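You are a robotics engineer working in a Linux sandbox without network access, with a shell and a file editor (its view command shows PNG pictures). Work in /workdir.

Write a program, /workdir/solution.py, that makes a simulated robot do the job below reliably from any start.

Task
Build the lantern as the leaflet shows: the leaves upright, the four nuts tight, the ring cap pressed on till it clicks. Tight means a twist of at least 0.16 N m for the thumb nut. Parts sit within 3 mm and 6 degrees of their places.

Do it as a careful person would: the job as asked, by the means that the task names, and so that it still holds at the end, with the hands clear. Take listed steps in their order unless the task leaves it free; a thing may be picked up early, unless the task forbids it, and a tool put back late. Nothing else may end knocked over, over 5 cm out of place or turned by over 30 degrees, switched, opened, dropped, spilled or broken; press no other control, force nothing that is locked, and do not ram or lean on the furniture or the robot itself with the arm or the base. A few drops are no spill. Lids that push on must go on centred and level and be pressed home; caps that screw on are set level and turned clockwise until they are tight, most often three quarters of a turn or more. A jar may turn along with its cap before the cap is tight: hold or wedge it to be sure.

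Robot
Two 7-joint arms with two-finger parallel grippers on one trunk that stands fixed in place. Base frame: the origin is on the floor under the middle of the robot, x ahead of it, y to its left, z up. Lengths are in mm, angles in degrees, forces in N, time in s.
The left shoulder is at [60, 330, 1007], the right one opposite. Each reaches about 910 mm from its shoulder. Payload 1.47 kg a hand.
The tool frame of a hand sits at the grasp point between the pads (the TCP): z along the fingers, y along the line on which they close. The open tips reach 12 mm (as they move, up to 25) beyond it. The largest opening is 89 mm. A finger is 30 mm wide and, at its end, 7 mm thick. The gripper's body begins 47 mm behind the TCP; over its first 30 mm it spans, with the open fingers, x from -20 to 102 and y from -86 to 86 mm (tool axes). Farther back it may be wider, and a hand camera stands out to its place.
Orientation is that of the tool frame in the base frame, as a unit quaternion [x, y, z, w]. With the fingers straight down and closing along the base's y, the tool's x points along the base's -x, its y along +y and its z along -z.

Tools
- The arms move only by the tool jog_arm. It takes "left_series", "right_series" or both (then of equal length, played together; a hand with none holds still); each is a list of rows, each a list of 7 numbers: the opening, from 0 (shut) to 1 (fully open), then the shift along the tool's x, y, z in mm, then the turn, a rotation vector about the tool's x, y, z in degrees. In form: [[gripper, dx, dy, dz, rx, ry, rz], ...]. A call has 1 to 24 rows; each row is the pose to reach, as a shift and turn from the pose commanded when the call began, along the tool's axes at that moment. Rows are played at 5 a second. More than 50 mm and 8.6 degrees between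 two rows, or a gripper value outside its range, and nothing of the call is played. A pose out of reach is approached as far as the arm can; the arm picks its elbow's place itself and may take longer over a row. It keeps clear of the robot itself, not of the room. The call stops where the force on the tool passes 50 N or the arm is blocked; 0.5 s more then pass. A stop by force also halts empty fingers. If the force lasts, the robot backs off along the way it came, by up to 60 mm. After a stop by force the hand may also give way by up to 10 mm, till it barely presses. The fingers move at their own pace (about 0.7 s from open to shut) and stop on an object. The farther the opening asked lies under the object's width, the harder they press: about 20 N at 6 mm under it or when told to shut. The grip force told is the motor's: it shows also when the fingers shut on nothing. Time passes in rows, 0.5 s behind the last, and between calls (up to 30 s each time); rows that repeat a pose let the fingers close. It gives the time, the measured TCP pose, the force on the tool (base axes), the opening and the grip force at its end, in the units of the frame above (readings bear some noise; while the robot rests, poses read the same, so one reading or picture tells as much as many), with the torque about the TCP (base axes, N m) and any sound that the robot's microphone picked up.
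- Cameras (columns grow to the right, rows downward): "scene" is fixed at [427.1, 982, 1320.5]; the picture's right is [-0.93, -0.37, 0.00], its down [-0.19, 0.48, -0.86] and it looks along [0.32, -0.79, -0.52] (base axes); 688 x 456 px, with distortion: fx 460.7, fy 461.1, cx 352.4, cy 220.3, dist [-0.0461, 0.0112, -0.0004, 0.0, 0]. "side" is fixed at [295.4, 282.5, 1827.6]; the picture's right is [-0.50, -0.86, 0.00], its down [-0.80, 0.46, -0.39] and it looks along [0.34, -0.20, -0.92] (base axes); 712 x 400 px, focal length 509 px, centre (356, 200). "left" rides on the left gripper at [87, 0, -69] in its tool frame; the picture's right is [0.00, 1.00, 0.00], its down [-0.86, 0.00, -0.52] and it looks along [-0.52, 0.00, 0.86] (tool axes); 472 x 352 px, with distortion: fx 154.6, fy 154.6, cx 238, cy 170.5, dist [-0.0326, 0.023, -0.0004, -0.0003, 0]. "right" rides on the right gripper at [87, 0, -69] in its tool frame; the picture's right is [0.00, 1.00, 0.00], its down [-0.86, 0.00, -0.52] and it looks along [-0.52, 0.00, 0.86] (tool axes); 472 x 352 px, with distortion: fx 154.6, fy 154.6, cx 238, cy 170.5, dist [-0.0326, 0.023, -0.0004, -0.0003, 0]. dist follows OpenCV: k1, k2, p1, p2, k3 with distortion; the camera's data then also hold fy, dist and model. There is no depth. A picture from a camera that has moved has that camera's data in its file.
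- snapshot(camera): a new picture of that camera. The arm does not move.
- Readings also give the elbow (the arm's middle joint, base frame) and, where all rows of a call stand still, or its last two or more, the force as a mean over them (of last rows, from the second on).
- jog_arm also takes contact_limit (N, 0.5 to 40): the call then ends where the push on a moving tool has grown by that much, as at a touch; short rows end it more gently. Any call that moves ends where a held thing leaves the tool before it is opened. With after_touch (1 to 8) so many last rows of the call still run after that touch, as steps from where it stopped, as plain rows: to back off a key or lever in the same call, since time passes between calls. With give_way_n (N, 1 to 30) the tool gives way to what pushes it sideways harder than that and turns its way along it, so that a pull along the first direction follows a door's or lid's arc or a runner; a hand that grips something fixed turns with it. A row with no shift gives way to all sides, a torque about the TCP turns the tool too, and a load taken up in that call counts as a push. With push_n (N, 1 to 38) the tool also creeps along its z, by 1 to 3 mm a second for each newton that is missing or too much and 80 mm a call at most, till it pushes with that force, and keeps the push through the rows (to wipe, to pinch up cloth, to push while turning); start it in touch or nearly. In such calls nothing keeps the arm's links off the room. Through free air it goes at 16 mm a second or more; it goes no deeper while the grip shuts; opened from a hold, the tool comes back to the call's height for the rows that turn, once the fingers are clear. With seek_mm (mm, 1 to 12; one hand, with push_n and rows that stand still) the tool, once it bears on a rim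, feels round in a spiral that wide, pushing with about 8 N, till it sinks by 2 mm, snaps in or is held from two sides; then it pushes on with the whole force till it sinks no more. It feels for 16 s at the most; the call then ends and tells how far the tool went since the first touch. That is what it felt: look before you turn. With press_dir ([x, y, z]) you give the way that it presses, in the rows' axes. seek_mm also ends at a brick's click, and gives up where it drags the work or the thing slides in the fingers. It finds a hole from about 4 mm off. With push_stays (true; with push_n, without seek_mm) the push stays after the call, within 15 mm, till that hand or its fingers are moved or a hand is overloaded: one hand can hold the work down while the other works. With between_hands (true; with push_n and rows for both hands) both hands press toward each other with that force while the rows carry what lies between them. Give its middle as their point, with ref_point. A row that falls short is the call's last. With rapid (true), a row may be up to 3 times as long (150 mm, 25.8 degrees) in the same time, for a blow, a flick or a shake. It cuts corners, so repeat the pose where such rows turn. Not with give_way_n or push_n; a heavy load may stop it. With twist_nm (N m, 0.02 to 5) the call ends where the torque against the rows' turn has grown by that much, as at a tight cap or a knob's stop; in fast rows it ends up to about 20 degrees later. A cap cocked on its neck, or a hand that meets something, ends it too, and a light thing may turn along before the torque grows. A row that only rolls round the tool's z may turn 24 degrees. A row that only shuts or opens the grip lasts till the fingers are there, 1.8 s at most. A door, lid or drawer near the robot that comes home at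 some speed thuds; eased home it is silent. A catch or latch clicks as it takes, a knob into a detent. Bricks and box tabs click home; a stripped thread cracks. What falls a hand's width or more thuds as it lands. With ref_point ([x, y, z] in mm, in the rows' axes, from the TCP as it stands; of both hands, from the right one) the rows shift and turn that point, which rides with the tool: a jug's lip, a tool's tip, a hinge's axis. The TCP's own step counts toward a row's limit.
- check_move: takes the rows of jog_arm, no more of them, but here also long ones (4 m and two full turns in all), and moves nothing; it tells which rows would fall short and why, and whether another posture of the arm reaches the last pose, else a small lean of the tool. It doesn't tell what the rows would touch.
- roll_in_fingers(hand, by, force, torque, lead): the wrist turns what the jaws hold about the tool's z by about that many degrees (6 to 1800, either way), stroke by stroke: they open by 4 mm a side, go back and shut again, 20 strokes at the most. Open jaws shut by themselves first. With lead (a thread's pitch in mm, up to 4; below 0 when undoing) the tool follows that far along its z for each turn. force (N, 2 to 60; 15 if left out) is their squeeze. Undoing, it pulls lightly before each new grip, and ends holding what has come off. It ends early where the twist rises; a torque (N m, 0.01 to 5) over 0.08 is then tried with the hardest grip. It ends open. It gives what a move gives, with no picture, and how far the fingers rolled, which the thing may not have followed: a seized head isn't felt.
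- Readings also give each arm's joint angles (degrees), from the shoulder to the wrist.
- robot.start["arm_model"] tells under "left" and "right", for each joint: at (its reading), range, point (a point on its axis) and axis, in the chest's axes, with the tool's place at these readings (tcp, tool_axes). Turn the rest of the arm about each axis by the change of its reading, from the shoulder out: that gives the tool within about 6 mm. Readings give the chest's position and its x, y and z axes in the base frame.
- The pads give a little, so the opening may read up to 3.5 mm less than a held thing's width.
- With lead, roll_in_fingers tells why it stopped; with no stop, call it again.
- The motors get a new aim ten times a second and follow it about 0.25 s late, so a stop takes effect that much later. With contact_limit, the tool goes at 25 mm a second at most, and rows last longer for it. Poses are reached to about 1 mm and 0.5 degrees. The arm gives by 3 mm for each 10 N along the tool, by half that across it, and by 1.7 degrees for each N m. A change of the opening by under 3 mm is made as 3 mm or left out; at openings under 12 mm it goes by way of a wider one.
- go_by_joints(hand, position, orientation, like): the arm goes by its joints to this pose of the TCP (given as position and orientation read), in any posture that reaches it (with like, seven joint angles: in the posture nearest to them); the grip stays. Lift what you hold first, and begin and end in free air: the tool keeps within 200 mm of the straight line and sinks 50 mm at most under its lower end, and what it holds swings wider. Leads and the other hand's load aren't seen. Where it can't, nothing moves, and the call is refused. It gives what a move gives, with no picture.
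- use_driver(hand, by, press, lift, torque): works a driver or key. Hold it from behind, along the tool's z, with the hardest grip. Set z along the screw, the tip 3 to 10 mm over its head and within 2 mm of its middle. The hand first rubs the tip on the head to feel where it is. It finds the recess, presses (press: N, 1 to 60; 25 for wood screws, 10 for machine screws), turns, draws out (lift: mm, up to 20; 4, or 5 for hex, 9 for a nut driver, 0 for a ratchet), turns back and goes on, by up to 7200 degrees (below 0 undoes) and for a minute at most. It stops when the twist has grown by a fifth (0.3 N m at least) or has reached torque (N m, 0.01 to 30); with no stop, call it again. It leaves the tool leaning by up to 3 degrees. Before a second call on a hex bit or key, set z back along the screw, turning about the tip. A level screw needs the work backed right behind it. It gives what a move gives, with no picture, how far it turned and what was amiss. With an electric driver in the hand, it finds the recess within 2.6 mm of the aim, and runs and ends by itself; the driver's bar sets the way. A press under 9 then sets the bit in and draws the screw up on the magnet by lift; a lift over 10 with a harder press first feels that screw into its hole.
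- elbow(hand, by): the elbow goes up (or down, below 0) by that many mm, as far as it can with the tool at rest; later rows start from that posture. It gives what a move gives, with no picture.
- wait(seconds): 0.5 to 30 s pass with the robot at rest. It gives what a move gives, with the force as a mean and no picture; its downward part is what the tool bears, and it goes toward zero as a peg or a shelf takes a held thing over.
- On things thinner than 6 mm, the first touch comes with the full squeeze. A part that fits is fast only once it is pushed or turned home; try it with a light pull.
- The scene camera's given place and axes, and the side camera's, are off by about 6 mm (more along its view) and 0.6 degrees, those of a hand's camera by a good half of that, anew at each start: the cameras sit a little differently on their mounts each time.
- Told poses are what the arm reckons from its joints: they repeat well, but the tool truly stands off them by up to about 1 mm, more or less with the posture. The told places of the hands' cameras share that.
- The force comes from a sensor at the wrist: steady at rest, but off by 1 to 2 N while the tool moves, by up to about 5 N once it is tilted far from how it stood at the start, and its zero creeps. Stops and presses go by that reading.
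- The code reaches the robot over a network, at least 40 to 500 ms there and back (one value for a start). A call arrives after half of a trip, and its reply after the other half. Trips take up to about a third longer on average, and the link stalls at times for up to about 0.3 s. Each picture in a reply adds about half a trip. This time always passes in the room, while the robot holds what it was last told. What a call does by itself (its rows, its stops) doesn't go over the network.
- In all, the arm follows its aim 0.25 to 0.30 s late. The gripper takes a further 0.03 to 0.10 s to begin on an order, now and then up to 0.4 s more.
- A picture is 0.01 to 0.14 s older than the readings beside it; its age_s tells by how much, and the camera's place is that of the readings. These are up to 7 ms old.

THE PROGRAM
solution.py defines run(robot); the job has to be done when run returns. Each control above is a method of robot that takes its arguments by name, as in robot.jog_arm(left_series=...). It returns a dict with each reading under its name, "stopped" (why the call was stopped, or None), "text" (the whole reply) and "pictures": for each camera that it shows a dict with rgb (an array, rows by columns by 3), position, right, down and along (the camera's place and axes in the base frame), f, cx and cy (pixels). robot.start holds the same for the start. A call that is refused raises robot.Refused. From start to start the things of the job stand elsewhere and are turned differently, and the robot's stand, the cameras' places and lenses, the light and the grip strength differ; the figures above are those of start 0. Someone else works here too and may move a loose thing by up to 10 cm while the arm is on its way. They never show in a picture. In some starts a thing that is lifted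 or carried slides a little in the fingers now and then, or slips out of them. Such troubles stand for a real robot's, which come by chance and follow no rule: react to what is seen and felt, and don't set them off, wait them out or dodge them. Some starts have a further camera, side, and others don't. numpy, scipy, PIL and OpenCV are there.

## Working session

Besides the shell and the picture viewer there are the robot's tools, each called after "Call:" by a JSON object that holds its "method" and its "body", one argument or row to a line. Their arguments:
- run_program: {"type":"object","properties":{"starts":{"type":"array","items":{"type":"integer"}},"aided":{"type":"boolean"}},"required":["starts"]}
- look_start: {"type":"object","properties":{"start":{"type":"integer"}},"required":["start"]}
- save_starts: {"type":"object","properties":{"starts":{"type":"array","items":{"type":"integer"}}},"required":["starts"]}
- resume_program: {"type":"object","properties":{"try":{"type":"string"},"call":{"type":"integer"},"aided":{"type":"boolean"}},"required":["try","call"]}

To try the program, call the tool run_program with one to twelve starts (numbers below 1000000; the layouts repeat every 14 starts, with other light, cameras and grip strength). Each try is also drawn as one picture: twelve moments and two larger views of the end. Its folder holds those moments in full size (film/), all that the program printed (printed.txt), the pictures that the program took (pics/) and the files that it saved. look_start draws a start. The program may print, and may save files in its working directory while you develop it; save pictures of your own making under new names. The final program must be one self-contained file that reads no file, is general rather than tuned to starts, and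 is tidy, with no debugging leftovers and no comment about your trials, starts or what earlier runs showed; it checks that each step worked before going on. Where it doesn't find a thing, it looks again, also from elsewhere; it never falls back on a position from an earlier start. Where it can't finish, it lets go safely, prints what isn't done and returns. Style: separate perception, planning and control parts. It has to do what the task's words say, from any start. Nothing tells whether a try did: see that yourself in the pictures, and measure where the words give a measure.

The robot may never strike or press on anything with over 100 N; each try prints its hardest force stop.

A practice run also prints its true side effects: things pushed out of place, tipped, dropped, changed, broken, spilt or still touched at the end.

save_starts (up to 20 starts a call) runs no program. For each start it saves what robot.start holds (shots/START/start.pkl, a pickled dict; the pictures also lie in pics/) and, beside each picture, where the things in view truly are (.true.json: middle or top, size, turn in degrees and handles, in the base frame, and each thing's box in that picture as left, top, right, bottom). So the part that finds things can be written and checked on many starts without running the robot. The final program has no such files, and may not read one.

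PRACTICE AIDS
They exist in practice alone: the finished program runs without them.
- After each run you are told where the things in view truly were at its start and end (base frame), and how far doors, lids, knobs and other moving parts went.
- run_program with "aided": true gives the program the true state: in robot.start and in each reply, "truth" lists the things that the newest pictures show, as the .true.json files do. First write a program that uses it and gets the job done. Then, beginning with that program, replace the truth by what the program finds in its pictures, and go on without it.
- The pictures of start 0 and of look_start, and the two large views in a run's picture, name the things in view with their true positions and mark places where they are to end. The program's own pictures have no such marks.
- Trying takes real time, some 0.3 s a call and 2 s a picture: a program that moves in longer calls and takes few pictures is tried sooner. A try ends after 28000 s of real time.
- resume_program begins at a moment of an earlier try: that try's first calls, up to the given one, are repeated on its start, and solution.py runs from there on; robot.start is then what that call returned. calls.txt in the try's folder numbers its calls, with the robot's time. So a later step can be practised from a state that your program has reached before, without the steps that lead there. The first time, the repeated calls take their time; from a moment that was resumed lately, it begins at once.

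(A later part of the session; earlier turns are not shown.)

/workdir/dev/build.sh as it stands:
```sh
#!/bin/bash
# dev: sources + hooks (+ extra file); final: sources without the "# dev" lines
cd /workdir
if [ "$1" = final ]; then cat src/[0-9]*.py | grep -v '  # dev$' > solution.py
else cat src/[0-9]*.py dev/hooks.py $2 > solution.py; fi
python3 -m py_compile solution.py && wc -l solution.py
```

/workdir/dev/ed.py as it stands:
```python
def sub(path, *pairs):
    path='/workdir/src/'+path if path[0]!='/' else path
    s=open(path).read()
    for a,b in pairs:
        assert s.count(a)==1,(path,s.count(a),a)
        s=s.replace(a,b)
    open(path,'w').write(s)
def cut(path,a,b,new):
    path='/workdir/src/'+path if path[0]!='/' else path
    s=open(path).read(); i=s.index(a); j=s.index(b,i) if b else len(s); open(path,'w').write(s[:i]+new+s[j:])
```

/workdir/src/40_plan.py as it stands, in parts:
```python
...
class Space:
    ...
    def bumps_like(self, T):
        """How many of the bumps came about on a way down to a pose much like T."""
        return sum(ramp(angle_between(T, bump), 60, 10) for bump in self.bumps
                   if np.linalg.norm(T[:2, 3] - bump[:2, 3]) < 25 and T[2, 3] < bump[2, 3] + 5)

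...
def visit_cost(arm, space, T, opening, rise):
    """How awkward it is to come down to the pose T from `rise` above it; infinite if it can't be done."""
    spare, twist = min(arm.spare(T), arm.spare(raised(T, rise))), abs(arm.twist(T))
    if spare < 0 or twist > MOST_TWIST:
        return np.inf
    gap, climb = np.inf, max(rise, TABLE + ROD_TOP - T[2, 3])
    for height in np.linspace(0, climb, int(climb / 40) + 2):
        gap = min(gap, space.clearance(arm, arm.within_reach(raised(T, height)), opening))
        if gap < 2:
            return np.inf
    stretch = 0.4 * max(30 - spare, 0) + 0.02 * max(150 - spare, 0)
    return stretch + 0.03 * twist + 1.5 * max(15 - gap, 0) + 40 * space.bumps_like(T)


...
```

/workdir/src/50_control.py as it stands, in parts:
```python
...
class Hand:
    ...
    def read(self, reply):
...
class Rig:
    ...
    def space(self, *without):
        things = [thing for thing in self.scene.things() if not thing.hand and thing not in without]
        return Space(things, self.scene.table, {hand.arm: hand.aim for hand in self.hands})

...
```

```bash
cd /workdir; cat src/50_control.py; sed -n 303,645p src/40_plan.py
```

```text
# ======================================================================================
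# Control: one hand
# ======================================================================================

class Trouble(Exception):
    """A step didn't go as planned."""


class Hand:
    """Moves one arm, and keeps its last readings, the pose that it was last told and what it holds."""

    def __init__(self, robot, side):
        self.robot, self.side, self.arm, self.camera = robot, side, Arm(robot.start, side), Camera(side)
        self.heard_snap, self.bumps = False, []
        self.read(robot.start)
        self.aim, self.opening, self.load, self.taken_as = self.at, FULL_OPENING, None, None
        self.mount = inverse(self.at) @ told_pose(robot.start["pictures"][side])

    def read(self, reply):
        reading = lambda name: np.array(reply[f"{self.side}_{name}"])
        self.at = pose(reading("position"), Rotation.from_quat(reading("orientation")).as_matrix())
        self.force, self.width = reading("contact_force"), float(reading("grip_width"))
        self.joints = reading("joint angles")
        self.moment = reading("moment")  # dev
        self.heard_snap |= any(line.startswith("heard") and ("snap" in line or "click" in line)
                               for line in reply["text"].splitlines())
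        self.reply = reply  # dev
        return reply

    def holds(self, width):
        return max(width - 4.5, width / 2) < self.width < width + 3.5

    def take_up(self, part, hold):
        """From now on the part counts as held, with the tool at the pose `hold` in its frame."""
        self.load, self.taken_as = part, Part(part.kind, part.pose)
        part.pose, part.hand = inverse(hold), self.side

    def unload(self):
        """From now on the load counts as standing where it is."""
        if self.load:
            self.load.pose, self.load.hand, self.load = self.at @ self.load.pose, None, None

    def play(self, poses, **options):
        """Go through the poses; gives the last reply, whose "stopped" tells if that ended early."""
        for first in range(0, len(poses), 24):
            batch, back = poses[first:first + 24], inverse(self.aim)
            gripper = min(self.opening / FULL_OPENING, 1.0)
            rows = [[gripper, *(back @ T)[:3, 3].tolist(), *turn_vector(back @ T).tolist()] for T in batch]
            reply = self.read(self.robot.jog_arm(**{self.side + "_series": rows}, **options))
            self.aim = self.nearest_on_way(batch) if reply["stopped"] else batch[-1]
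            if self.load and self.width < GRIPS[self.load.kind].width / 2:
                show(self, 'LOST')  # dev
                raise Trouble(f"the {self.load.kind} has left the fingers")
            if reply["stopped"]:
                show(self, '  stopped')  # dev
                break
        return reply

    def steps(self, goals, step):
        poses = [self.aim]
        for goal in goals:
            poses += self.arm.blend(poses[-1], goal, step)
        return poses[1:]

    def nearest_on_way(self, goals):
        """After a stop the arm is told the pose on its way that it has got to."""
        return min(self.steps(goals, 0.3), key=lambda T: distance(T, self.at) + 0.5 * angle_between(T, self.at))

    def move(self, *goals, step=42.0):
        """Go through free air and come to rest."""
        reply = self.play(self.steps(goals, step) + [goals[-1]])
        if distance(self.at, self.aim) > 2: show(self, '  off')  # dev
        if reply["stopped"] or distance(self.at, goals[-1]) > 10:
            show(self, 'move failed')  # dev
            self.aim = self.at
            raise Trouble(f"the {self.side} hand didn't get where it was sent ({reply['stopped']})")

    def trim(self):
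        """At rest in free air, the hand stands where it was told: forget what error has crept into the aim."""
        if distance(self.at, self.aim) > 0.25:
            self.aim = pose(self.at[:3, 3], self.aim[:3, :3])

    def ease(self, *goals):
        """Go slowly through what should be free air, and back off from a touch."""
        start = self.aim
        reply = self.play(self.steps(goals, 5.0) + [goals[-1]], contact_limit=5.0)
        if reply["stopped"] or distance(self.at, goals[-1]) > 8:
            self.bumps.append(self.at)
            self.move(start, step=15)
            raise Trouble(f"the {self.side} hand met something on its way")
        self.trim()

    def press(self, goal):
        """Aim at a pose close by, and rest there till the force reads steady."""
        return self.play(self.steps([goal], 2.0) + [goal, goal])

    def set_fingers(self, opening):
        self.opening = opening
        self.play([self.aim])

    def refresh(self):
        self.read(self.robot.wait(seconds=0.5))

    def swing_to(self, goal):
        """Go by the joints, into the posture that all other moves start from."""
        self.read(self.robot.go_by_joints(hand=self.side, position=goal[:3, 3].tolist(),
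                                          orientation=Rotation.from_matrix(goal[:3, :3]).as_quat().tolist(),
                                          like=self.arm.posture(goal).tolist()))
        self.aim = self.at

    def roll(self, angle, torque):
        """Screw on what the fingers are round. Tells how far they rolled and whether the torque was reached."""
        reply = self.robot.roll_in_fingers(hand=self.side, by=angle, force=15, torque=torque, lead=THREAD_PITCH)
        self.read(reply)
        self.aim, self.opening = self.at, self.width
        show(self, '  roll')  # dev
        if reply["stopped"] and "twist" not in reply["stopped"]:
            raise Trouble(f"the nut doesn't turn as it should ({reply['stopped']})")
        return reply["fingers rolled"], "torque asked" in (reply["stopped"] or "")

    def unwind(self):
        """Bring the last joint back to mid-range, the way round that it came."""
        twist = -self.arm.axes[0][2] * self.joints[6]
        count = int(abs(twist) / 20) + 1
        self.play([self.aim @ upright(0, 0, 0, twist * k / count) for k in range(1, count + 1)])


# ======================================================================================
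# Control: both hands in the scene
# ======================================================================================

class Rig:
    """Takes the hands to places among the things, and takes pictures from there."""

    def __init__(self, robot, scene):
        self.robot, self.scene, self.surveys = robot, scene, 0
        self.hands = [Hand(robot, side) for side in ("right", "left")]
        self.arms = [hand.arm for hand in self.hands]

    def hand_of(self, arm):
        return self.hands[self.arms.index(arm)]

    def other(self, hand):
        return self.hands[1 - self.hands.index(hand)]

    def space(self, *without):
        things = [thing for thing in self.scene.things() if not thing.hand and thing not in without]
        return Space(things, self.scene.table, {hand.arm: hand.aim for hand in self.hands})

    def planning_space(self, *without):
        """The space as it is for a hand that works while the other is parked."""
        things = [thing for thing in self.scene.things() if not thing.hand and thing not in without]
        bumps = [bump for hand in self.hands for bump in hand.bumps]
        return Space(things, self.scene.table, {arm: arm.park for arm in self.arms}, bumps)

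    def route(self, hand, goal, berths=(20,)):
        load = hand.load and (hand.load.shape, hand.load.pose)
        return self.space().route(hand.arm, hand.aim, goal, hand.width if load else hand.opening, load, berths)

    def travel(self, hand, goal):
        route = self.route(hand, goal, (20, 10, 2))
        if not route:
            raise Trouble(f"there is no free way for the {hand.side} hand")
        hand.move(*route[0])
        hand.trim()
        if distance(hand.aim, goal) > 4:
            hand.ease(*route[1])

    def park(self, hand):
        if distance(hand.aim, hand.arm.park) > 3:
            self.travel(hand, hand.arm.park)
            hand.swing_to(hand.arm.park)

    def park_both(self):
        for hand in self.hands:
            self.park(hand)

    def go_alone(self, hand, goal):
        self.park(self.other(hand))
        self.travel(hand, goal)

    def look(self, hand):
        reply = self.robot.snapshot(camera=hand.side)
        picture = reply["pictures"][hand.side]
        tools = {each.side: each.at for each in self.hands}
        tools[hand.side] = told_pose(picture) @ inverse(hand.mount)
        view = View(hand.camera, picture, tools, {each.side: each.width for each in self.hands})
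        view.reply = reply  # dev
        return view

    def survey(self):
        """Views of the whole table, from both hands; they end parked."""
        views = []
        self.park_both()
        for hand in self.hands:
            hand.opening = FULL_OPENING
            for T in survey_poses(hand.arm, self.scene.top(), self.surveys):
                hand.move(T)
                views.append(self.look(hand))
            hand.move(hand.arm.park)
            hand.swing_to(hand.arm.park)
        self.surveys += 1
        return views

    def look_round(self, options, count):
        """Views from sides that lie as far apart as may be. `options` gives the looks that an arm can take."""
        views, azimuths, space = [], [], self.planning_space()
        options = [(hand, *option) for hand in self.hands for option in options(hand.arm, hand.mount, space)]
        while options and len(views) < count:
            spread = lambda azimuth: min([abs(wrap(azimuth - used)) for used in azimuths] or [abs(wrap(azimuth - 180))])
            merits = [min(spread(azimuth), 110) - 0.3 * cost for _, azimuth, cost, _ in options]
            hand, azimuth, _, T = options.pop(np.argmax(merits))
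            self.park(self.other(hand))
            hand.opening = FULL_OPENING
            if self.route(hand, T):
                self.travel(hand, T)
                views.append(self.look(hand))
                azimuths.append(azimuth)
        return views

    def look_at(self, target, count=3):
        return self.look_round(lambda *setting: lookouts(*setting, target, (130, 190, 260)), count)

    def examine(self, part):
        if part.kind not in SMALL:
            return self.look_at(part.middle)
        return self.look_round(lambda *setting: close_lookouts(*setting, part), 3)

    def post_watcher(self, holder, target, elsewhere=False):
        """Bring the other hand to where it sees the holder's load from the side, or past the fingers if
        they cover that side; if asked, to `elsewhere` than it is. Gives that hand, or None."""
        watcher, facing = self.other(holder), heading_of(holder.aim)
        best_sine = 0.6 if GRIPS[holder.load.kind].tip_height < 10 else 0.95
        merit = lambda azimuth, aside, _: -abs(abs(np.sin(np.radians(azimuth - facing))) - best_sine) - aside / 300
        options = lookouts(watcher.arm, watcher.mount, self.space(), target, (200, 240, 280, 330))
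        options = [option for option in options if not elsewhere or distance(option[2], watcher.aim) > 80]
        for azimuth, aside, T in sorted(options, key=lambda option: -merit(*option))[:6]:
            if self.route(watcher, T):
                log('  watcher', azimuth, aside, 'facing %.0f' % facing)  # dev
                self.travel(watcher, T)
                return watcher
        log('  NO WATCHER')  # dev
        return None

    def show_side(self, holder, watcher):
        """Turn the holder's load so that the watcher sees it from the side, if need be. Tells whether it was turned."""
        eye = watcher.aim @ watcher.mount
        if side_share(holder.aim, eye) >= SIDE_ON + 0.05:
            return False
        for T in side_on_poses(holder.arm, holder.aim, holder.load, eye):
            if self.route(holder, T):
                log('  turned', '%.2f -> %.2f' % (side_share(holder.aim, eye), side_share(T, eye)))  # dev
                self.travel(holder, T)
                return True
        return False


def plan_relay(planner, goal, fitting, direct):
    """A plan to set a part down where it can be taken anew and brought to `goal`.
    None if there is none, or if the `direct` plan is about as good."""
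    options, kind = [], planner.part.kind
    if kind == "pane" or direct and direct.cost < AWKWARD:
        return None
    for spot in free_spots(planner.arms, planner.space, planner.part.shape.radius, goal[:2, 3])[:25]:
        first = planner.carry(spot, ON_THE_TABLE)
        second = first and Planner(planner.arms, planner.space, Part(kind, first.goal)).carry(goal, fitting)
        if second and (not direct or second.cost + 0.3 * first.cost < direct.cost - 12):
            options.append((first.cost + second.cost, first))
        if len(options) == 4:
            break
    return min(options, key=lambda option: option[0])[1] if options else None


def plan_aside(planner, keep_out):
    """A plan to set a part down nearby, where `keep_out` leaves room, or None."""
    spots = free_spots(planner.arms, planner.space, planner.part.shape.radius, planner.part.xy, keep_out)
    plans = itertools.islice(filter(None, (planner.carry(spot, ON_THE_TABLE) for spot in spots)), 3)
    return min(plans, key=lambda plan: plan.cost, default=None)


def plan_set_down(arm, space, load, near):
    """Poses on the table where an arm can stand the part that it holds, the handiest first."""
    hold, opening = inverse(load.pose), GRIPS[load.kind].opening
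    for spot in free_spots([arm], space, load.shape.radius, near):
        goals = [spot @ upright(0, 0, 0, yaw) for yaw in range(0, 360, 30)]
        costs = [visit_cost(arm, space, goal @ hold, opening, look_height(load)) for goal in goals]
        if min(costs) < AWKWARD:
            yield goals[np.argmin(costs)]


# ======================================================================================
# Planning: standing a fallen part up
# ======================================================================================

class Righting:
    """How a fallen part is taken: between which heights of its axis, and how well within the pads these should lie;
    and with what lean and from how high it may be let go and still come to stand."""

    def __init__(self, sections, bite, lean, drop):
        self.sections, self.bite, self.lean, self.drop = sections, bite, lean, drop


RIGHTINGS = {
    "post": Righting(((86, 94), (60, 68), (108, 116)), 10, 0, 1),
    "candle": Righting(((42, 62), (25, 45)), 10, 4, 2),
    "dish": Righting(((0, 20),), 5, 20, 10),
    "nut": Righting(((4.5, NUT_HEIGHT),), 4, 16, 12),
    "cap": Righting(((0, 9),), 4, 20, 10),
}
SIDE_TILTS, STEEPEST = (52, 45, 38, 30, 15, 0, -20, -40), 53.0
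PAD_HALF_WIDTH = 15.0
ROOM_TO_ROLL = 40.0
DRAG_APPROACH = 45.0


class SideGrip:
    """A way to take a fallen part and to put it down with another `lean`. `frame` is the part's own, spun so
< truncated lines 320-342 >
...np.minimum(PAD_HALF_WIDTH - np.abs(line[..., 0]), -line[..., 2]), 0, how.bite).mean(1)
            taking, putting = (apply(T, fingers)[:, 2].min() + shifts @ T[2, :3]
                               for T in (part.pose @ tool, self.rest @ tool))
            drop = np.maximum(1 - putting, 0)
            cost = 25 * (1 - firmness) + drop + 0.1 * shifts[:, 2]
            cost[(firmness <= 0.3) | (drop > how.drop)] = np.inf
            floors = (max(TABLE + 1.5, skin[:, 2].min() + over) for over in (-20, 3, 9))
            for k in {np.argmin(np.where(taking > floor, cost, 1e9)) for floor in floors}:
                hold = tool @ pose(shifts[k])
                passing = np.vstack([apply(inverse(raised(part.pose @ hold, rise)), skin) for rise in (0, 12, 24, 36)])
                if cost[k] < np.inf and taking[k] > TABLE + 1.5 and all(solid.gap(passing).min() > 3 for solid in hand):
                    yield self.cost + cost[k] + 2 * rank, hold, drop[k]

    def best_take(self, arm, space):
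        """The best of these holds for an arm, with the cost of getting there added, or None."""
        roughly = self.part.pose @ shifted(self.axes, self.part.shape.middle)
        if arm.spare(roughly) < -45 or abs(arm.twist(roughly)) > MOST_TWIST + 5:
            return None
        rise = look_height(self.part)
        takes = [(cost + visit_cost(arm, space, self.part.pose @ hold, self.opening, rise), hold, drop)
                 for cost, hold, drop in self.holds()]
        return min((take for take in takes if take[0] < np.inf), key=lambda take: take[0], default=None)


def side_grips(part, leans):
    """The ways to take a fallen part and put it down with one of these leans. A post is the same at either end."""
    for where in [part.pose] + [part.shape.flipped(part.pose)] * (part.kind == "post"):
        low_side = np.degrees(np.arctan2(-where[2, 1], -where[2, 0]))
        spins = [(low_side + roll, roll) for roll in (0, 12, -12, 24, -24)]
        if lean_of(where) > 170:
            spins = [(spin, 0) for spin in range(0, 360, 30)]
        for (spin, roll), tilt, side, lean in itertools.product(spins, SIDE_TILTS, (1, -1), leans):
            if abs(lean_of(where) - tilt - lean) < STEEPEST:
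                yield SideGrip(Part(part.kind, where), upright(0, 0, 0, spin), lean_of(where) - tilt, side, roll, lean)


def plan_turn(arms, space, part, leans, radius):
    """Plans to take a fallen part and put it on a free spot with one of these leans, the best first."""
    grips = sorted(side_grips(part, leans), key=lambda grip: grip.cost)
    takes = ((grip.best_take(arm, space), arm, grip) for grip, arm in itertools.product(grips, arms))
    takes = sorted(itertools.islice((each for each in takes if each[0]), 24), key=lambda each: each[0][0])
    handy = {arm: arm.shoulder[:2] + 500 * unit(part.xy - arm.shoulder[:2]) for arm in arms}
    spots = {arm: free_spots([arm], space, radius, handy[arm])[:8] for arm in arms}
    for first in range(0, len(takes), 4):
        plans = []
        for (take_cost, hold, drop), arm, grip in takes[first:first + 4]:
            end = inverse(part.pose) @ grip.part.pose
            for spot, yaw in itertools.product(spots[arm], range(0, 360, 30)):
                goal = spot @ upright(0, 0, drop, yaw) @ grip.rest
                cost = take_cost + visit_cost(arm, space, goal @ hold, grip.opening, ON_THE_TABLE.rise)
                if cost < np.inf:
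                    plans.append(Carry(cost, arm, part, end @ hold, goal @ inverse(end), grip.opening))
        for plan in sorted(plans, key=lambda plan: plan.cost)[:40]:
            if (plan.arm.attains(part.pose @ plan.hold) and plan.arm.attains(plan.goal @ plan.hold)
                    and plan.has_route(space, ON_THE_TABLE.rise)):
                yield plan


def plan_standing_up(arms, space, part):
    most = RIGHTINGS[part.kind].lean
    return next(plan_turn(arms, space, part, sorted({0, most / 2, most}), part.shape.radius + 10), None)


def plan_righting(arms, space, part):
    """A plan to stand a fallen part up, or else to lay it down so that it can be stood up next. Or None."""
    direct, shape = plan_standing_up(arms, space, part), part.shape
    if direct:
        return direct
    lying = {"cap": (107,), "nut": (90, 100)}.get(part.kind, (90,))
    for plan in itertools.islice(plan_turn(arms, space, part, lying, np.linalg.norm(shape.middle) + ROOM_TO_ROLL), 12):
        laid_down = shifted(shape.resting(plan.goal[:3, :3], TABLE), (*apply(plan.goal, shape.middle)[:2], 0))
        if plan_standing_up(arms, space, Part(part.kind, laid_down)):
            return plan
    return None


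def drag_touches(arms, space, top):
    """Triples of (cost, arm, the tool's pose) for the ways to set the shut fingers on a point, coming along them."""
    for arm, heading, tilt in itertools.product(arms, range(0, 360, 15), (0, 15, -15, 30, -30, 45)):
        T = tool_pose(top, heading, tilt) @ pose((PAD_HALF_WIDTH * np.sign(tilt), 0, -tip_reach(0)))
        way = [raised(T, 8) @ pose(-back * UP) for back in np.linspace(0, DRAG_APPROACH, 4)]
        cost = 0.3 * abs(tilt) + visit_cost(arm, space, way[-1], 0, 10)
        if cost < np.inf and arm.spare(T) > 0 and all(space.clearance(arm, P, 0) > 2 for P in [T] + way):
            yield cost, arm, T


def plan_drag(arms, space, part):
    """A plan to slide a low part out into the open with the shut fingers pressed on it:
    the arm, the tool's pose as it touches the part, and the shift. Or None."""
    skin = apply(part.pose, part.shape.skin)
    top = np.array([*part.middle[:2], skin[np.linalg.norm(skin[:, :2] - part.middle[:2], axis=1) < 14, 2].max()])
    walls = KDTree(np.vstack([space.points[space.points[:, 2] > skin[:, 2].min() + 3], [[0, 0, 0]]]))
    room = lambda shift: min(walls.query(skin + shift)[0].min(), 50)
    options = []
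    for length, heading in itertools.product((50, 90, 140), range(0, 360, 10)):
        shift = length * direction(heading)
        end = top + shift
        if (min(room(share * shift) for share in np.linspace(0.05, 1, length // 6)) > min(room(0), 6) - 1
                and space.table.inside(end) > part.shape.radius + 35 and space.table.leaflet_gap(end[None])[0] > 80):
            far = min(arm.range_to(end) for arm in arms)
            options.append((0.1 * length - room(shift) + 0.3 * max(far - 620, 0) + 1.5 * max(far - 750, 0), shift))
    touches = sorted(drag_touches(arms, space, top), key=lambda touch: touch[0])
    for _, shift in sorted(options, key=lambda option: option[0])[:40]:
        for _, arm, T in touches:
            if (visit_cost(arm, space, shifted(T, shift), 0, 30) < np.inf
                    and all(space.clearance(arm, shifted(T, share * shift), 0) > 2 for share in (0.2, 0.4, 0.6, 0.8))):
                return arm, T, shift
    return None


# ======================================================================================
# Planning: where to look from
# ======================================================================================

# Position, heading and tilt of the tool for the views of the whole table.
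SURVEY = {
    "right": [(540, -400, 970, -25, 25), (640, -330, 960, 45, 10), (720, -180, 970, 10, 30),
              (600, -130, 960, -50, 10), (540, -20, 970, 30, 25)],
    "left": [(540, 590, 970, 25, 25), (640, 450, 960, -45, 10), (700, 300, 970, -10, 25),
             (600, 220, 960, 50, 10), (680, 80, 970, -25, 30)],
}


def survey_poses(arm, top, variant):
    """Views of the table from over the height `top`; each variant takes them from somewhat elsewhere."""
    dx, dy, swing = ((0, 0, 0), (-40, -70, 20), (-20, 70, -20))[variant % 3]
    return [arm.within_reach(tool_pose((x + dx, y + dy, max(z, top + 60)), heading + swing, tilt))
            for x, y, z, heading, tilt in SURVEY[arm.side]]


def lookout(mount, target, azimuth, aside, above):
    """The tool's pose for a look at `target` from that side, with the target well clear of the fingers."""
    T = tool_pose((0, 0, 0), azimuth + 180, np.degrees(np.arctan2(aside, above)))
    return shifted(T, target + aside * direction(azimuth) + above * UP - (T @ mount)[:3, 3])


def lookouts(arm, mount, space, target, asides):
    """Triples of (azimuth, distance aside, tool pose) for the looks at `target` that an arm can take."""
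    for azimuth, aside in itertools.product(range(0, 360, 15), asides):
        T = lookout(mount, target, azimuth, aside, max(0.7 * aside, TABLE + 310 - target[2]))
        wrist = T[:3, 3] - WRIST_BACK * T[:3, 2]
        if (arm.spare(T) > 15 and abs(arm.twist(T)) < 80 and wrist[0] > 230 and arm.range_to(wrist) > 280
                and space.clearance(arm, T, FULL_OPENING) > 15):
            yield azimuth, aside, T


def close_lookouts(arm, mount, space, part):
    """The same for looks at a small part from just over it, with a cost in place of the distance.
    A lying candle is best seen from its ends."""
    for heading, tilt, above in itertools.product(range(0, 360, 30), (0, 25), (40, 90, 150)):
        T = arm.within_reach(tool_pose(part.middle + (part.shape.radius + above) * UP, heading, tilt))
        target, sight = apply(inverse(T), [part.middle]), (T @ mount)[:3, 3] - part.middle
        hidden = any(solid.hides(target, mount[:3, 3], 15)[0] for solid in gripper_solids(FULL_OPENING))
        if (not hidden and unit(-sight) @ (T @ mount)[:3, 2] > 0.77 and abs(arm.twist(T)) < MOST_TWIST
                and space.clearance(arm, T, FULL_OPENING) > 15):
            off_its_ends = (part.kind == "candle" and part.fallen) * (1 - abs(unit(sight) @ part.pose[:3, 2]))
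            yield np.degrees(np.arctan2(sight[1], sight[0])), 2 * np.linalg.norm(sight) + 600 * off_its_ends, T


def side_on_poses(arm, T, load, eye):
    """Poses of the tool near T, with its load lifted over the rods and turned so that `eye` sees it from the side."""
    foot = (T @ load.pose)[:3, 3]
    for angle in sorted(range(-90, 91, 10), key=abs):
        turned = arm.within_reach(upright(*foot[:2], TABLE + ROD_TOP + 37, angle) @ pose(-foot) @ T)
        if side_share(turned, eye) > SIDE_ON + 0.15 and abs(arm.twist(T) + angle) < MOST_TWIST:
            yield turned


# ======================================================================================
# Planning: where the base should stand
# ======================================================================================

TRAILER_LENGTHS = (130.0, 200.0)
PLATE = Box((0, 0, 0), (77, 77, 1e4))


def towed(start, rod, end, length, share=1.0):
    """Pose of the base after its rod (a point in its frame) is drawn that share of the straight way to `end`."""
    first = apply(start, rod)
    way = (end - first) * (1, 1, 0)
    behind = np.degrees(np.arctan2(-way[1], -way[0]))
    angle = np.radians(wrap(yaw_of(start) + np.degrees(np.arctan2(-rod[1], -rod[0])) - behind))
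    swing = 2 * np.arctan(np.tan(angle / 2) * np.exp(-share * np.linalg.norm(way) / length)) - angle
    return pose(first + share * way, turn((0, 0, np.degrees(swing))) @ start[:3, :3]) @ pose(-rod)


def site_cost(site, arms, suppliers, table):
    """How awkward the lantern is to build with its base at `site`; infinite if it can't be done.
    `suppliers` names the arm that reaches the posts and the one that reaches the panes."""
    def tilt(arm, seat, period):
        T = site @ seat
        use = np.cos(np.radians(wrap(yaw_of(T) - arm.bearing(T), period)))
        return max(arm.range_to(T[:3, 3]) - 645, 0) / (4.3 * max(use, 0.05))

    overhang = -table.inside(apply(site, PLATE.hull())).min()
    rods = np.array([(site @ seat)[:3, 3] for seat in SEATS["nut"]])
    farthest = np.min([arm.range_to(rods) for arm in arms], 0).max()
    tilts = [min(tilt(arm, seat, 90) + 30 * (arm is not suppliers["post"]) for arm in arms) for seat in SEATS["post"]]
    pane_tilts = [tilt(suppliers["pane"], seat, 180) for seat in SEATS["pane"]]
    if overhang > 35 or farthest > 687 or max(pane_tilts) > 36:
        return np.inf
    tilts += pane_tilts
    stretch = 0.5 * max(farthest - 640, 0) + 2 * max(farthest - 675, 0)
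    return max(overhang + 15, 0) + stretch + 0.25 * sum(tilts) + 0.5 * max(tilts)


class Tow:
    """A plan to draw the base by one rod to `end`, and the room that this takes."""

    def __init__(self, start, rod, end):
        self.rod, self.end = rod, end
        self.sites = [towed(start, rod, end, length) for length in TRAILER_LENGTHS]
        self.lane = [towed(start, rod, end, length, share)
                     for length in TRAILER_LENGTHS for share in np.linspace(0.15, 1, 6)]

    @staticmethod
    def gap(poses, points):
        return np.min([PLATE.gap(apply(inverse(T), points)) for T in poses], 0)

    def room(self, points):
        """How far points keep from where the base passes and from where the hands will work."""
        return np.minimum(self.gap(self.lane, points) - 15, self.gap(self.sites, points) - 45)

    def in_the_way(self, parts):
        return [part for part in parts if self.room(part.pose[None, :3, 3])[0] < part.shape.radius]


def plan_tows(base, arms, suppliers, fixed, loose):
    """Ways to draw the base to a good site, the best first. `fixed` is the space of all that stays."""
    options, low = [], fixed.points[fixed.points[:, 2] < TABLE + 30]
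    for seat in SEATS["nut"]:
        rod = seat[:3, 3] * (1, 1, 0)
        first, leading = apply(base.pose, rod), unit(base.pose[:3, :3] @ rod)
        for x, y in itertools.product(range(480, 700, 15), range(-150, 280, 15)):
            end = np.array([x, y, TABLE])
            if unit(end - first) @ leading < 0.3:
                continue
            sites = [towed(base.pose, rod, end, length) for length in TRAILER_LENGTHS]
            cost = max(site_cost(site, arms, suppliers, fixed.table) for site in sites)
            if cost < np.inf:
                tow = Tow(base.pose, rod, end)
                lane_gap, site_gap = (tow.gap(poses, low).min(initial=99) for poses in (tow.lane, tow.sites))
                if lane_gap > 10:
                    cost += 10 * len(tow.in_the_way(loose)) + max(30 - lane_gap, 0) + 0.5 * max(45 - site_gap, 0)
                    options.append((cost + 10 * (1 - unit(end - first) @ leading), tow))
    return sorted(options, key=lambda option: option[0])


def plan_rod_grip(arms, space, base, tow):
    """The arm and the tool's pose in the base's frame for a tow, or None."""
    grip, options = GRIPS["base"], []
    way = tow.end - apply(base.pose, tow.rod)
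    for arm, tilt, heading in itertools.product(arms, TILTS, grip.headings):
        hold = pose(tow.rod) @ grip.tool(heading, tilt)
        T = base.pose @ hold
        cost = 0.5 * abs(tilt) + visit_cost(arm, space, T, grip.opening, look_height(base))
        if cost < np.inf and arm.spare(raised(shifted(T, way), 60)) > 10:
            options.append((cost + 0.05 * abs(arm.twist(shifted(T, way))), arm, hold))
    return min(options, key=lambda option: option[0])[1:] if options else None
```

```bash
cd /workdir; cat > /tmp/e1.py <<'EOF'
exec(open('dev/ed.py').read())
sub('40_plan.py',
("np.linspace(0, climb, int(climb / 40) + 2)","np.linspace(0, climb, int(climb / 20) + 2)"),
("""    return stretch + 0.03 * twist + 1.5 * max(15 - gap, 0) + 40 * space.bumps_like(T)""",
"""    squeeze = 1.5 * max(15 - gap, 0) + 3 * max(6 - gap, 0)
    return stretch + squeeze + 0.03 * twist + 40 * space.bumps_like(T)"""))
EOF
python3 /tmp/e1.py; dev/build.sh dev; nproc; export OMP_NUM_THREADS=1; cat dev/dry.py | head -60; time (for s in 0 1 2 3 4 5 6 7 8 9 10 11 12 13; do echo $s; done | xargs -P $(nproc) -I{} sh -c 'python3 dev/dry.py {} > /tmp/dry_{}.txt 2>&1'); tail -qn 2 /tmp/dry_?.txt /tmp/dry_1?.txt | cut -c1-250
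```

```text
2774 solution.py
2
"""Planning only: perfect perception, moves happen at once."""
exec(open('/workdir/dev/load.py').read())
import os
class FakeRobot:
    class Refused(Exception): pass
    def __init__(s,n): s.start=pickle.load(open(f'/workdir/shots/{n%14}/start.pkl','rb'))
    def wait(s,seconds): return s.start
def checkpoint(*a): pass
def stock(s):
    src=s if os.path.exists(f'/tmp/stock{s}.pkl') else 1
    parts,racks,tb=pickle.load(open(f'/tmp/stock{src}.pkl','rb')); table=TableTop.__new__(TableTop); table.__dict__=tb
    if src==s: parts=[Part(*p) for p in parts]
    else:
        parts=true_parts(s); table.leaflet=table.leaflet*0+(980-table.origin[0]-table.cell*np.arange(len(table.leaflet)))[:,None]
        sp=Space(parts,table,{}); parts.append(Part('nut',free_spots([Arm(FakeRobot(s).start,k) for k in ('left','right')],sp,12,(700,200))[0]))
    return parts,table
def dry(s,parts,table,verbose=True):
    job=Job(FakeRobot(s)); sc=job.scene; rig=job.rig; hd=job.handling; out=[]
    sc.table=table; sc.lantern=[p for p in parts if p.kind=='base'][0]; sc.loose=[p for p in parts if p.kind!='base']; sc.racks=[rack_under(p) for p in parts if p.kind in RACKED]
    def play(h,poses,**o):
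        for T in poses: assert h.arm.spare(T)>-4,('reach',h.arm.spare(T),p6(T))
        h.aim=h.at=poses[-1]; h.width=GRIPS[h.load.kind].width if h.load else h.opening; return dict(stopped=None)
    Hand.play=play; Hand.refresh=lambda h:0; Hand.holds=lambda h,w:True
    def swing(h,g): h.aim=h.at=g
    Hand.swing_to=swing; Hand.unwind=lambda h:None; Hand.roll=lambda h,a,t:(a,True); Rig.look=lambda r,h:None
    G=globals(); G.update(keep=lambda *a:None,show=lambda *a:None,confirm=lambda *a:True,lower=lambda h,g,e,p:h.play([g]) or 1,feel_slide=lambda *a:0,click_on=lambda *a:True,tighten=lambda *a:6)
    Scene.gauge=lambda *a:(1,1); Scene.seen_on_seat=lambda *a:1
    def ts(): job.clear_hands(); job.survey=[1]
    def study(ps):
        n=len(rig.look_at(np.array([*np.mean([p.xy for p in ps],0),810]),3)); job.studied.update(ps)
        if n<3: out.append('only %d views of %s'%(n,ps[0].kind))
    job.take_stock=ts; job.study=study
    def lg(*a):
        if a[0]=='PICK': out.append('%s%s%s%s'%(a[1][:3],a[3][0].upper(),a[6][5:] if a[6][5:]!='0' else '','' if a[8][2]>741 else '>')+'/'+a[4][5:])
        elif a[0]=='TOW': out.append('TOW%s(%d,%d,%d)'%(a[4][0].upper(),*a[3][0][:2],wrap(a[3][0][5],90)))
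        elif a[0]=='SITE': out.append('[%.0f/%.0f]'%(a[1],a[3] or -1))
        elif a[0] in('TROUBLE','  NO WATCHER'): out.append('!'+str(a[-1]).strip())
    G['log']=lg; t0=time.time()
    try: job.build(); ok=True
    except Trouble as e: ok=False
    if verbose or not ok: print(s,'OK' if ok else 'FAIL','%.0fs'%(time.time()-t0),' '.join(out),flush=True)
    return ok
if __name__=='__main__':
    for s in map(int,sys.argv[1:]): dry(s,*stock(s))
0 OK 30s [inf/93] canL>/0 nutL>/1 nutR>/2 nutL>/3 TOWR(603,110,27) disL/15 canL/10 posR6/10 posR30/18 posR6/23 posR30/23 panL/12 panL/12 panL/14 panL/8 rooR12/11 nutL/17 nutL/19 nutR/20 nutL36>/21 nutL/23 capL/6
1 OK 31s [inf/71] nutL6>/7 nutR>/3 canL>/0 TOWL(597,142,-17) disL/14 canL/8 posR6/13 posR24/26 posR36/39 posR12>/9 posL/8 panL6/17 panL6/10 panL12/18 panL6/9 rooR18/14 nutL/17 nutL/18 nutL/31 nutL12>/9 nutL/20 capL/2
2 OK 37s [inf/90] disL>/1 nutL>/6 nutR>/2 nutL>/1 TOWL(585,57,21) disL/14 canL/13 posR/9 posR/7 posR18/14 posR24/21 panL/13 panL/6 panL/13 panL6/9 rooR/7 nutL/20 nutR/21 nutL/30 nutR24>/17 nutL/27 capL/2
3 OK 30s [inf/94] disL>/2 nutR>/3 nutL>/3 canL>/2 TOWL(576,49,-41) disL/15 canL/10 posR/8 posR/3 posR18/16 posR24>/15 posL/6 panL/12 panL/4 panL/13 panL/12 rooR/3 nutL/18 nutR/21 nutL/31 nutR/36 capL/2
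4 OK 44s [inf/91] disL>/1 nutL>/2 nutL>/2 TOWL(577,28,43) disL/15 canL/11 posR/9 posR/5 posR18/14 posR12/15 panL/12 panL/3 panL/14 panL/15 rooR/3 nutL/17 nutL/22 nutR/28 nutR12>/10 nutL/24 capL/2
5 OK 31s [inf/64] nutR>/1 nutL>/3 TOWL(603,109,27) disL42>/55 disL/18 canL/9 posR6/11 posR24/16 posR12/22 posR30/27 panL/11 panL/4 panL/10 panL/4 rooR12/9 nutL/19 nutR/19 nutL/26 nutR48>/30 nutL/24 capL/3
6 OK 29s [inf/67] disL>/0 nutL>/1 nutL>/1 TOWL(600,193,22) disL/14 canL/10 posR24/20 posR12/10 posR30/29 posL30/41 panL/13 panL/6 panL6/17 panL6/9 rooL18/11 nutL/19 nutL/18 nutL/22 nutL/22 capL/2
7 OK 29s [inf/49] TOWR(559,-50,7) disL12>/12 disL/15 canL6>/9 canL/10 posR/8 posR/5 posR/8 posR6/11 panL/14 panL/5 panL12/18 panL12/13 rooR30/31 nutL/19 nutL/20 nutL/20 nutR/41 capL/2
8 OK 34s [inf/175] disL>/3 nutL12>/10 nutR>/5 nutL>/2 TOWL(606,57,43) disL/15 canL/13 posR/10 posR/7 posR24/15 posR24/18 panL6/13 panL12/24 panL6/34 panL6/8 rooR6/7 nutL/19 nutL/20 nutR/20 nutR30>/19 nutL/31 capL/2
9 OK 29s [inf/51] nutL>/2 TOWL(598,159,19) disL/14 canL/12 posR30/21 posR12/22 posR18/21 posR18>/12 posL/8 panL/12 panL/5 panL/13 panL/6 rooR18/13 nutL/19 nutL/22 nutL/27 nutL/30 capL/2
10 OK 43s [inf/97] disL>/2 nutL>/2 nutL>/1 TOWL(604,109,-31) disL/15 canL/10 posR/13 posR24/21 posR24/28 posR30/28 panL/12 panL/12 panL/13 panL/11 rooL12/10 nutL/17 nutL/18 nutL12>/8 nutL/19 nutR12>/10 nutL/20 capL/2
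11 OK 25s [inf/72] disL>/0 nutR>/2 nutL>/0 TOWL(584,34,-20) disL/14 canL/10 posR/8 posR6/7 posR12/15 posR24/20 panL/9 panL6/21 panL6/16 panL12/21 rooR48/36 nutL/17 nutL/19 nutL/20 nutR/22 capL/4
12 OK 39s [inf/88] nutL>/3 nutL>/1 TOWL(576,52,-39) disL30>/20 disL/13 canL/13 posR/8 posR/8 posR24/15 posR12/14 panL/12 panL/12 panL/5 panL/11 rooR/5 nutL/17 nutL/17 nutR/20 nutR36>/21 nutL/22 capL12/10
13 OK 35s [inf/95] disR>/2 nutL>/1 nutR12>/13 nutL>/2 nutL>/2 TOWL(587,91,24) disL/18 canL/13 posR/8 posR6/12 posR24/15 posR30/19 panL6/17 panL6/9 panL12/18 panL12/11 rooR6/8 nutL/18 nutL/19 nutR/19 nutL/34 capL/3
real	7m53.417s
user	7m47.142s
sys	0m5.852s
```

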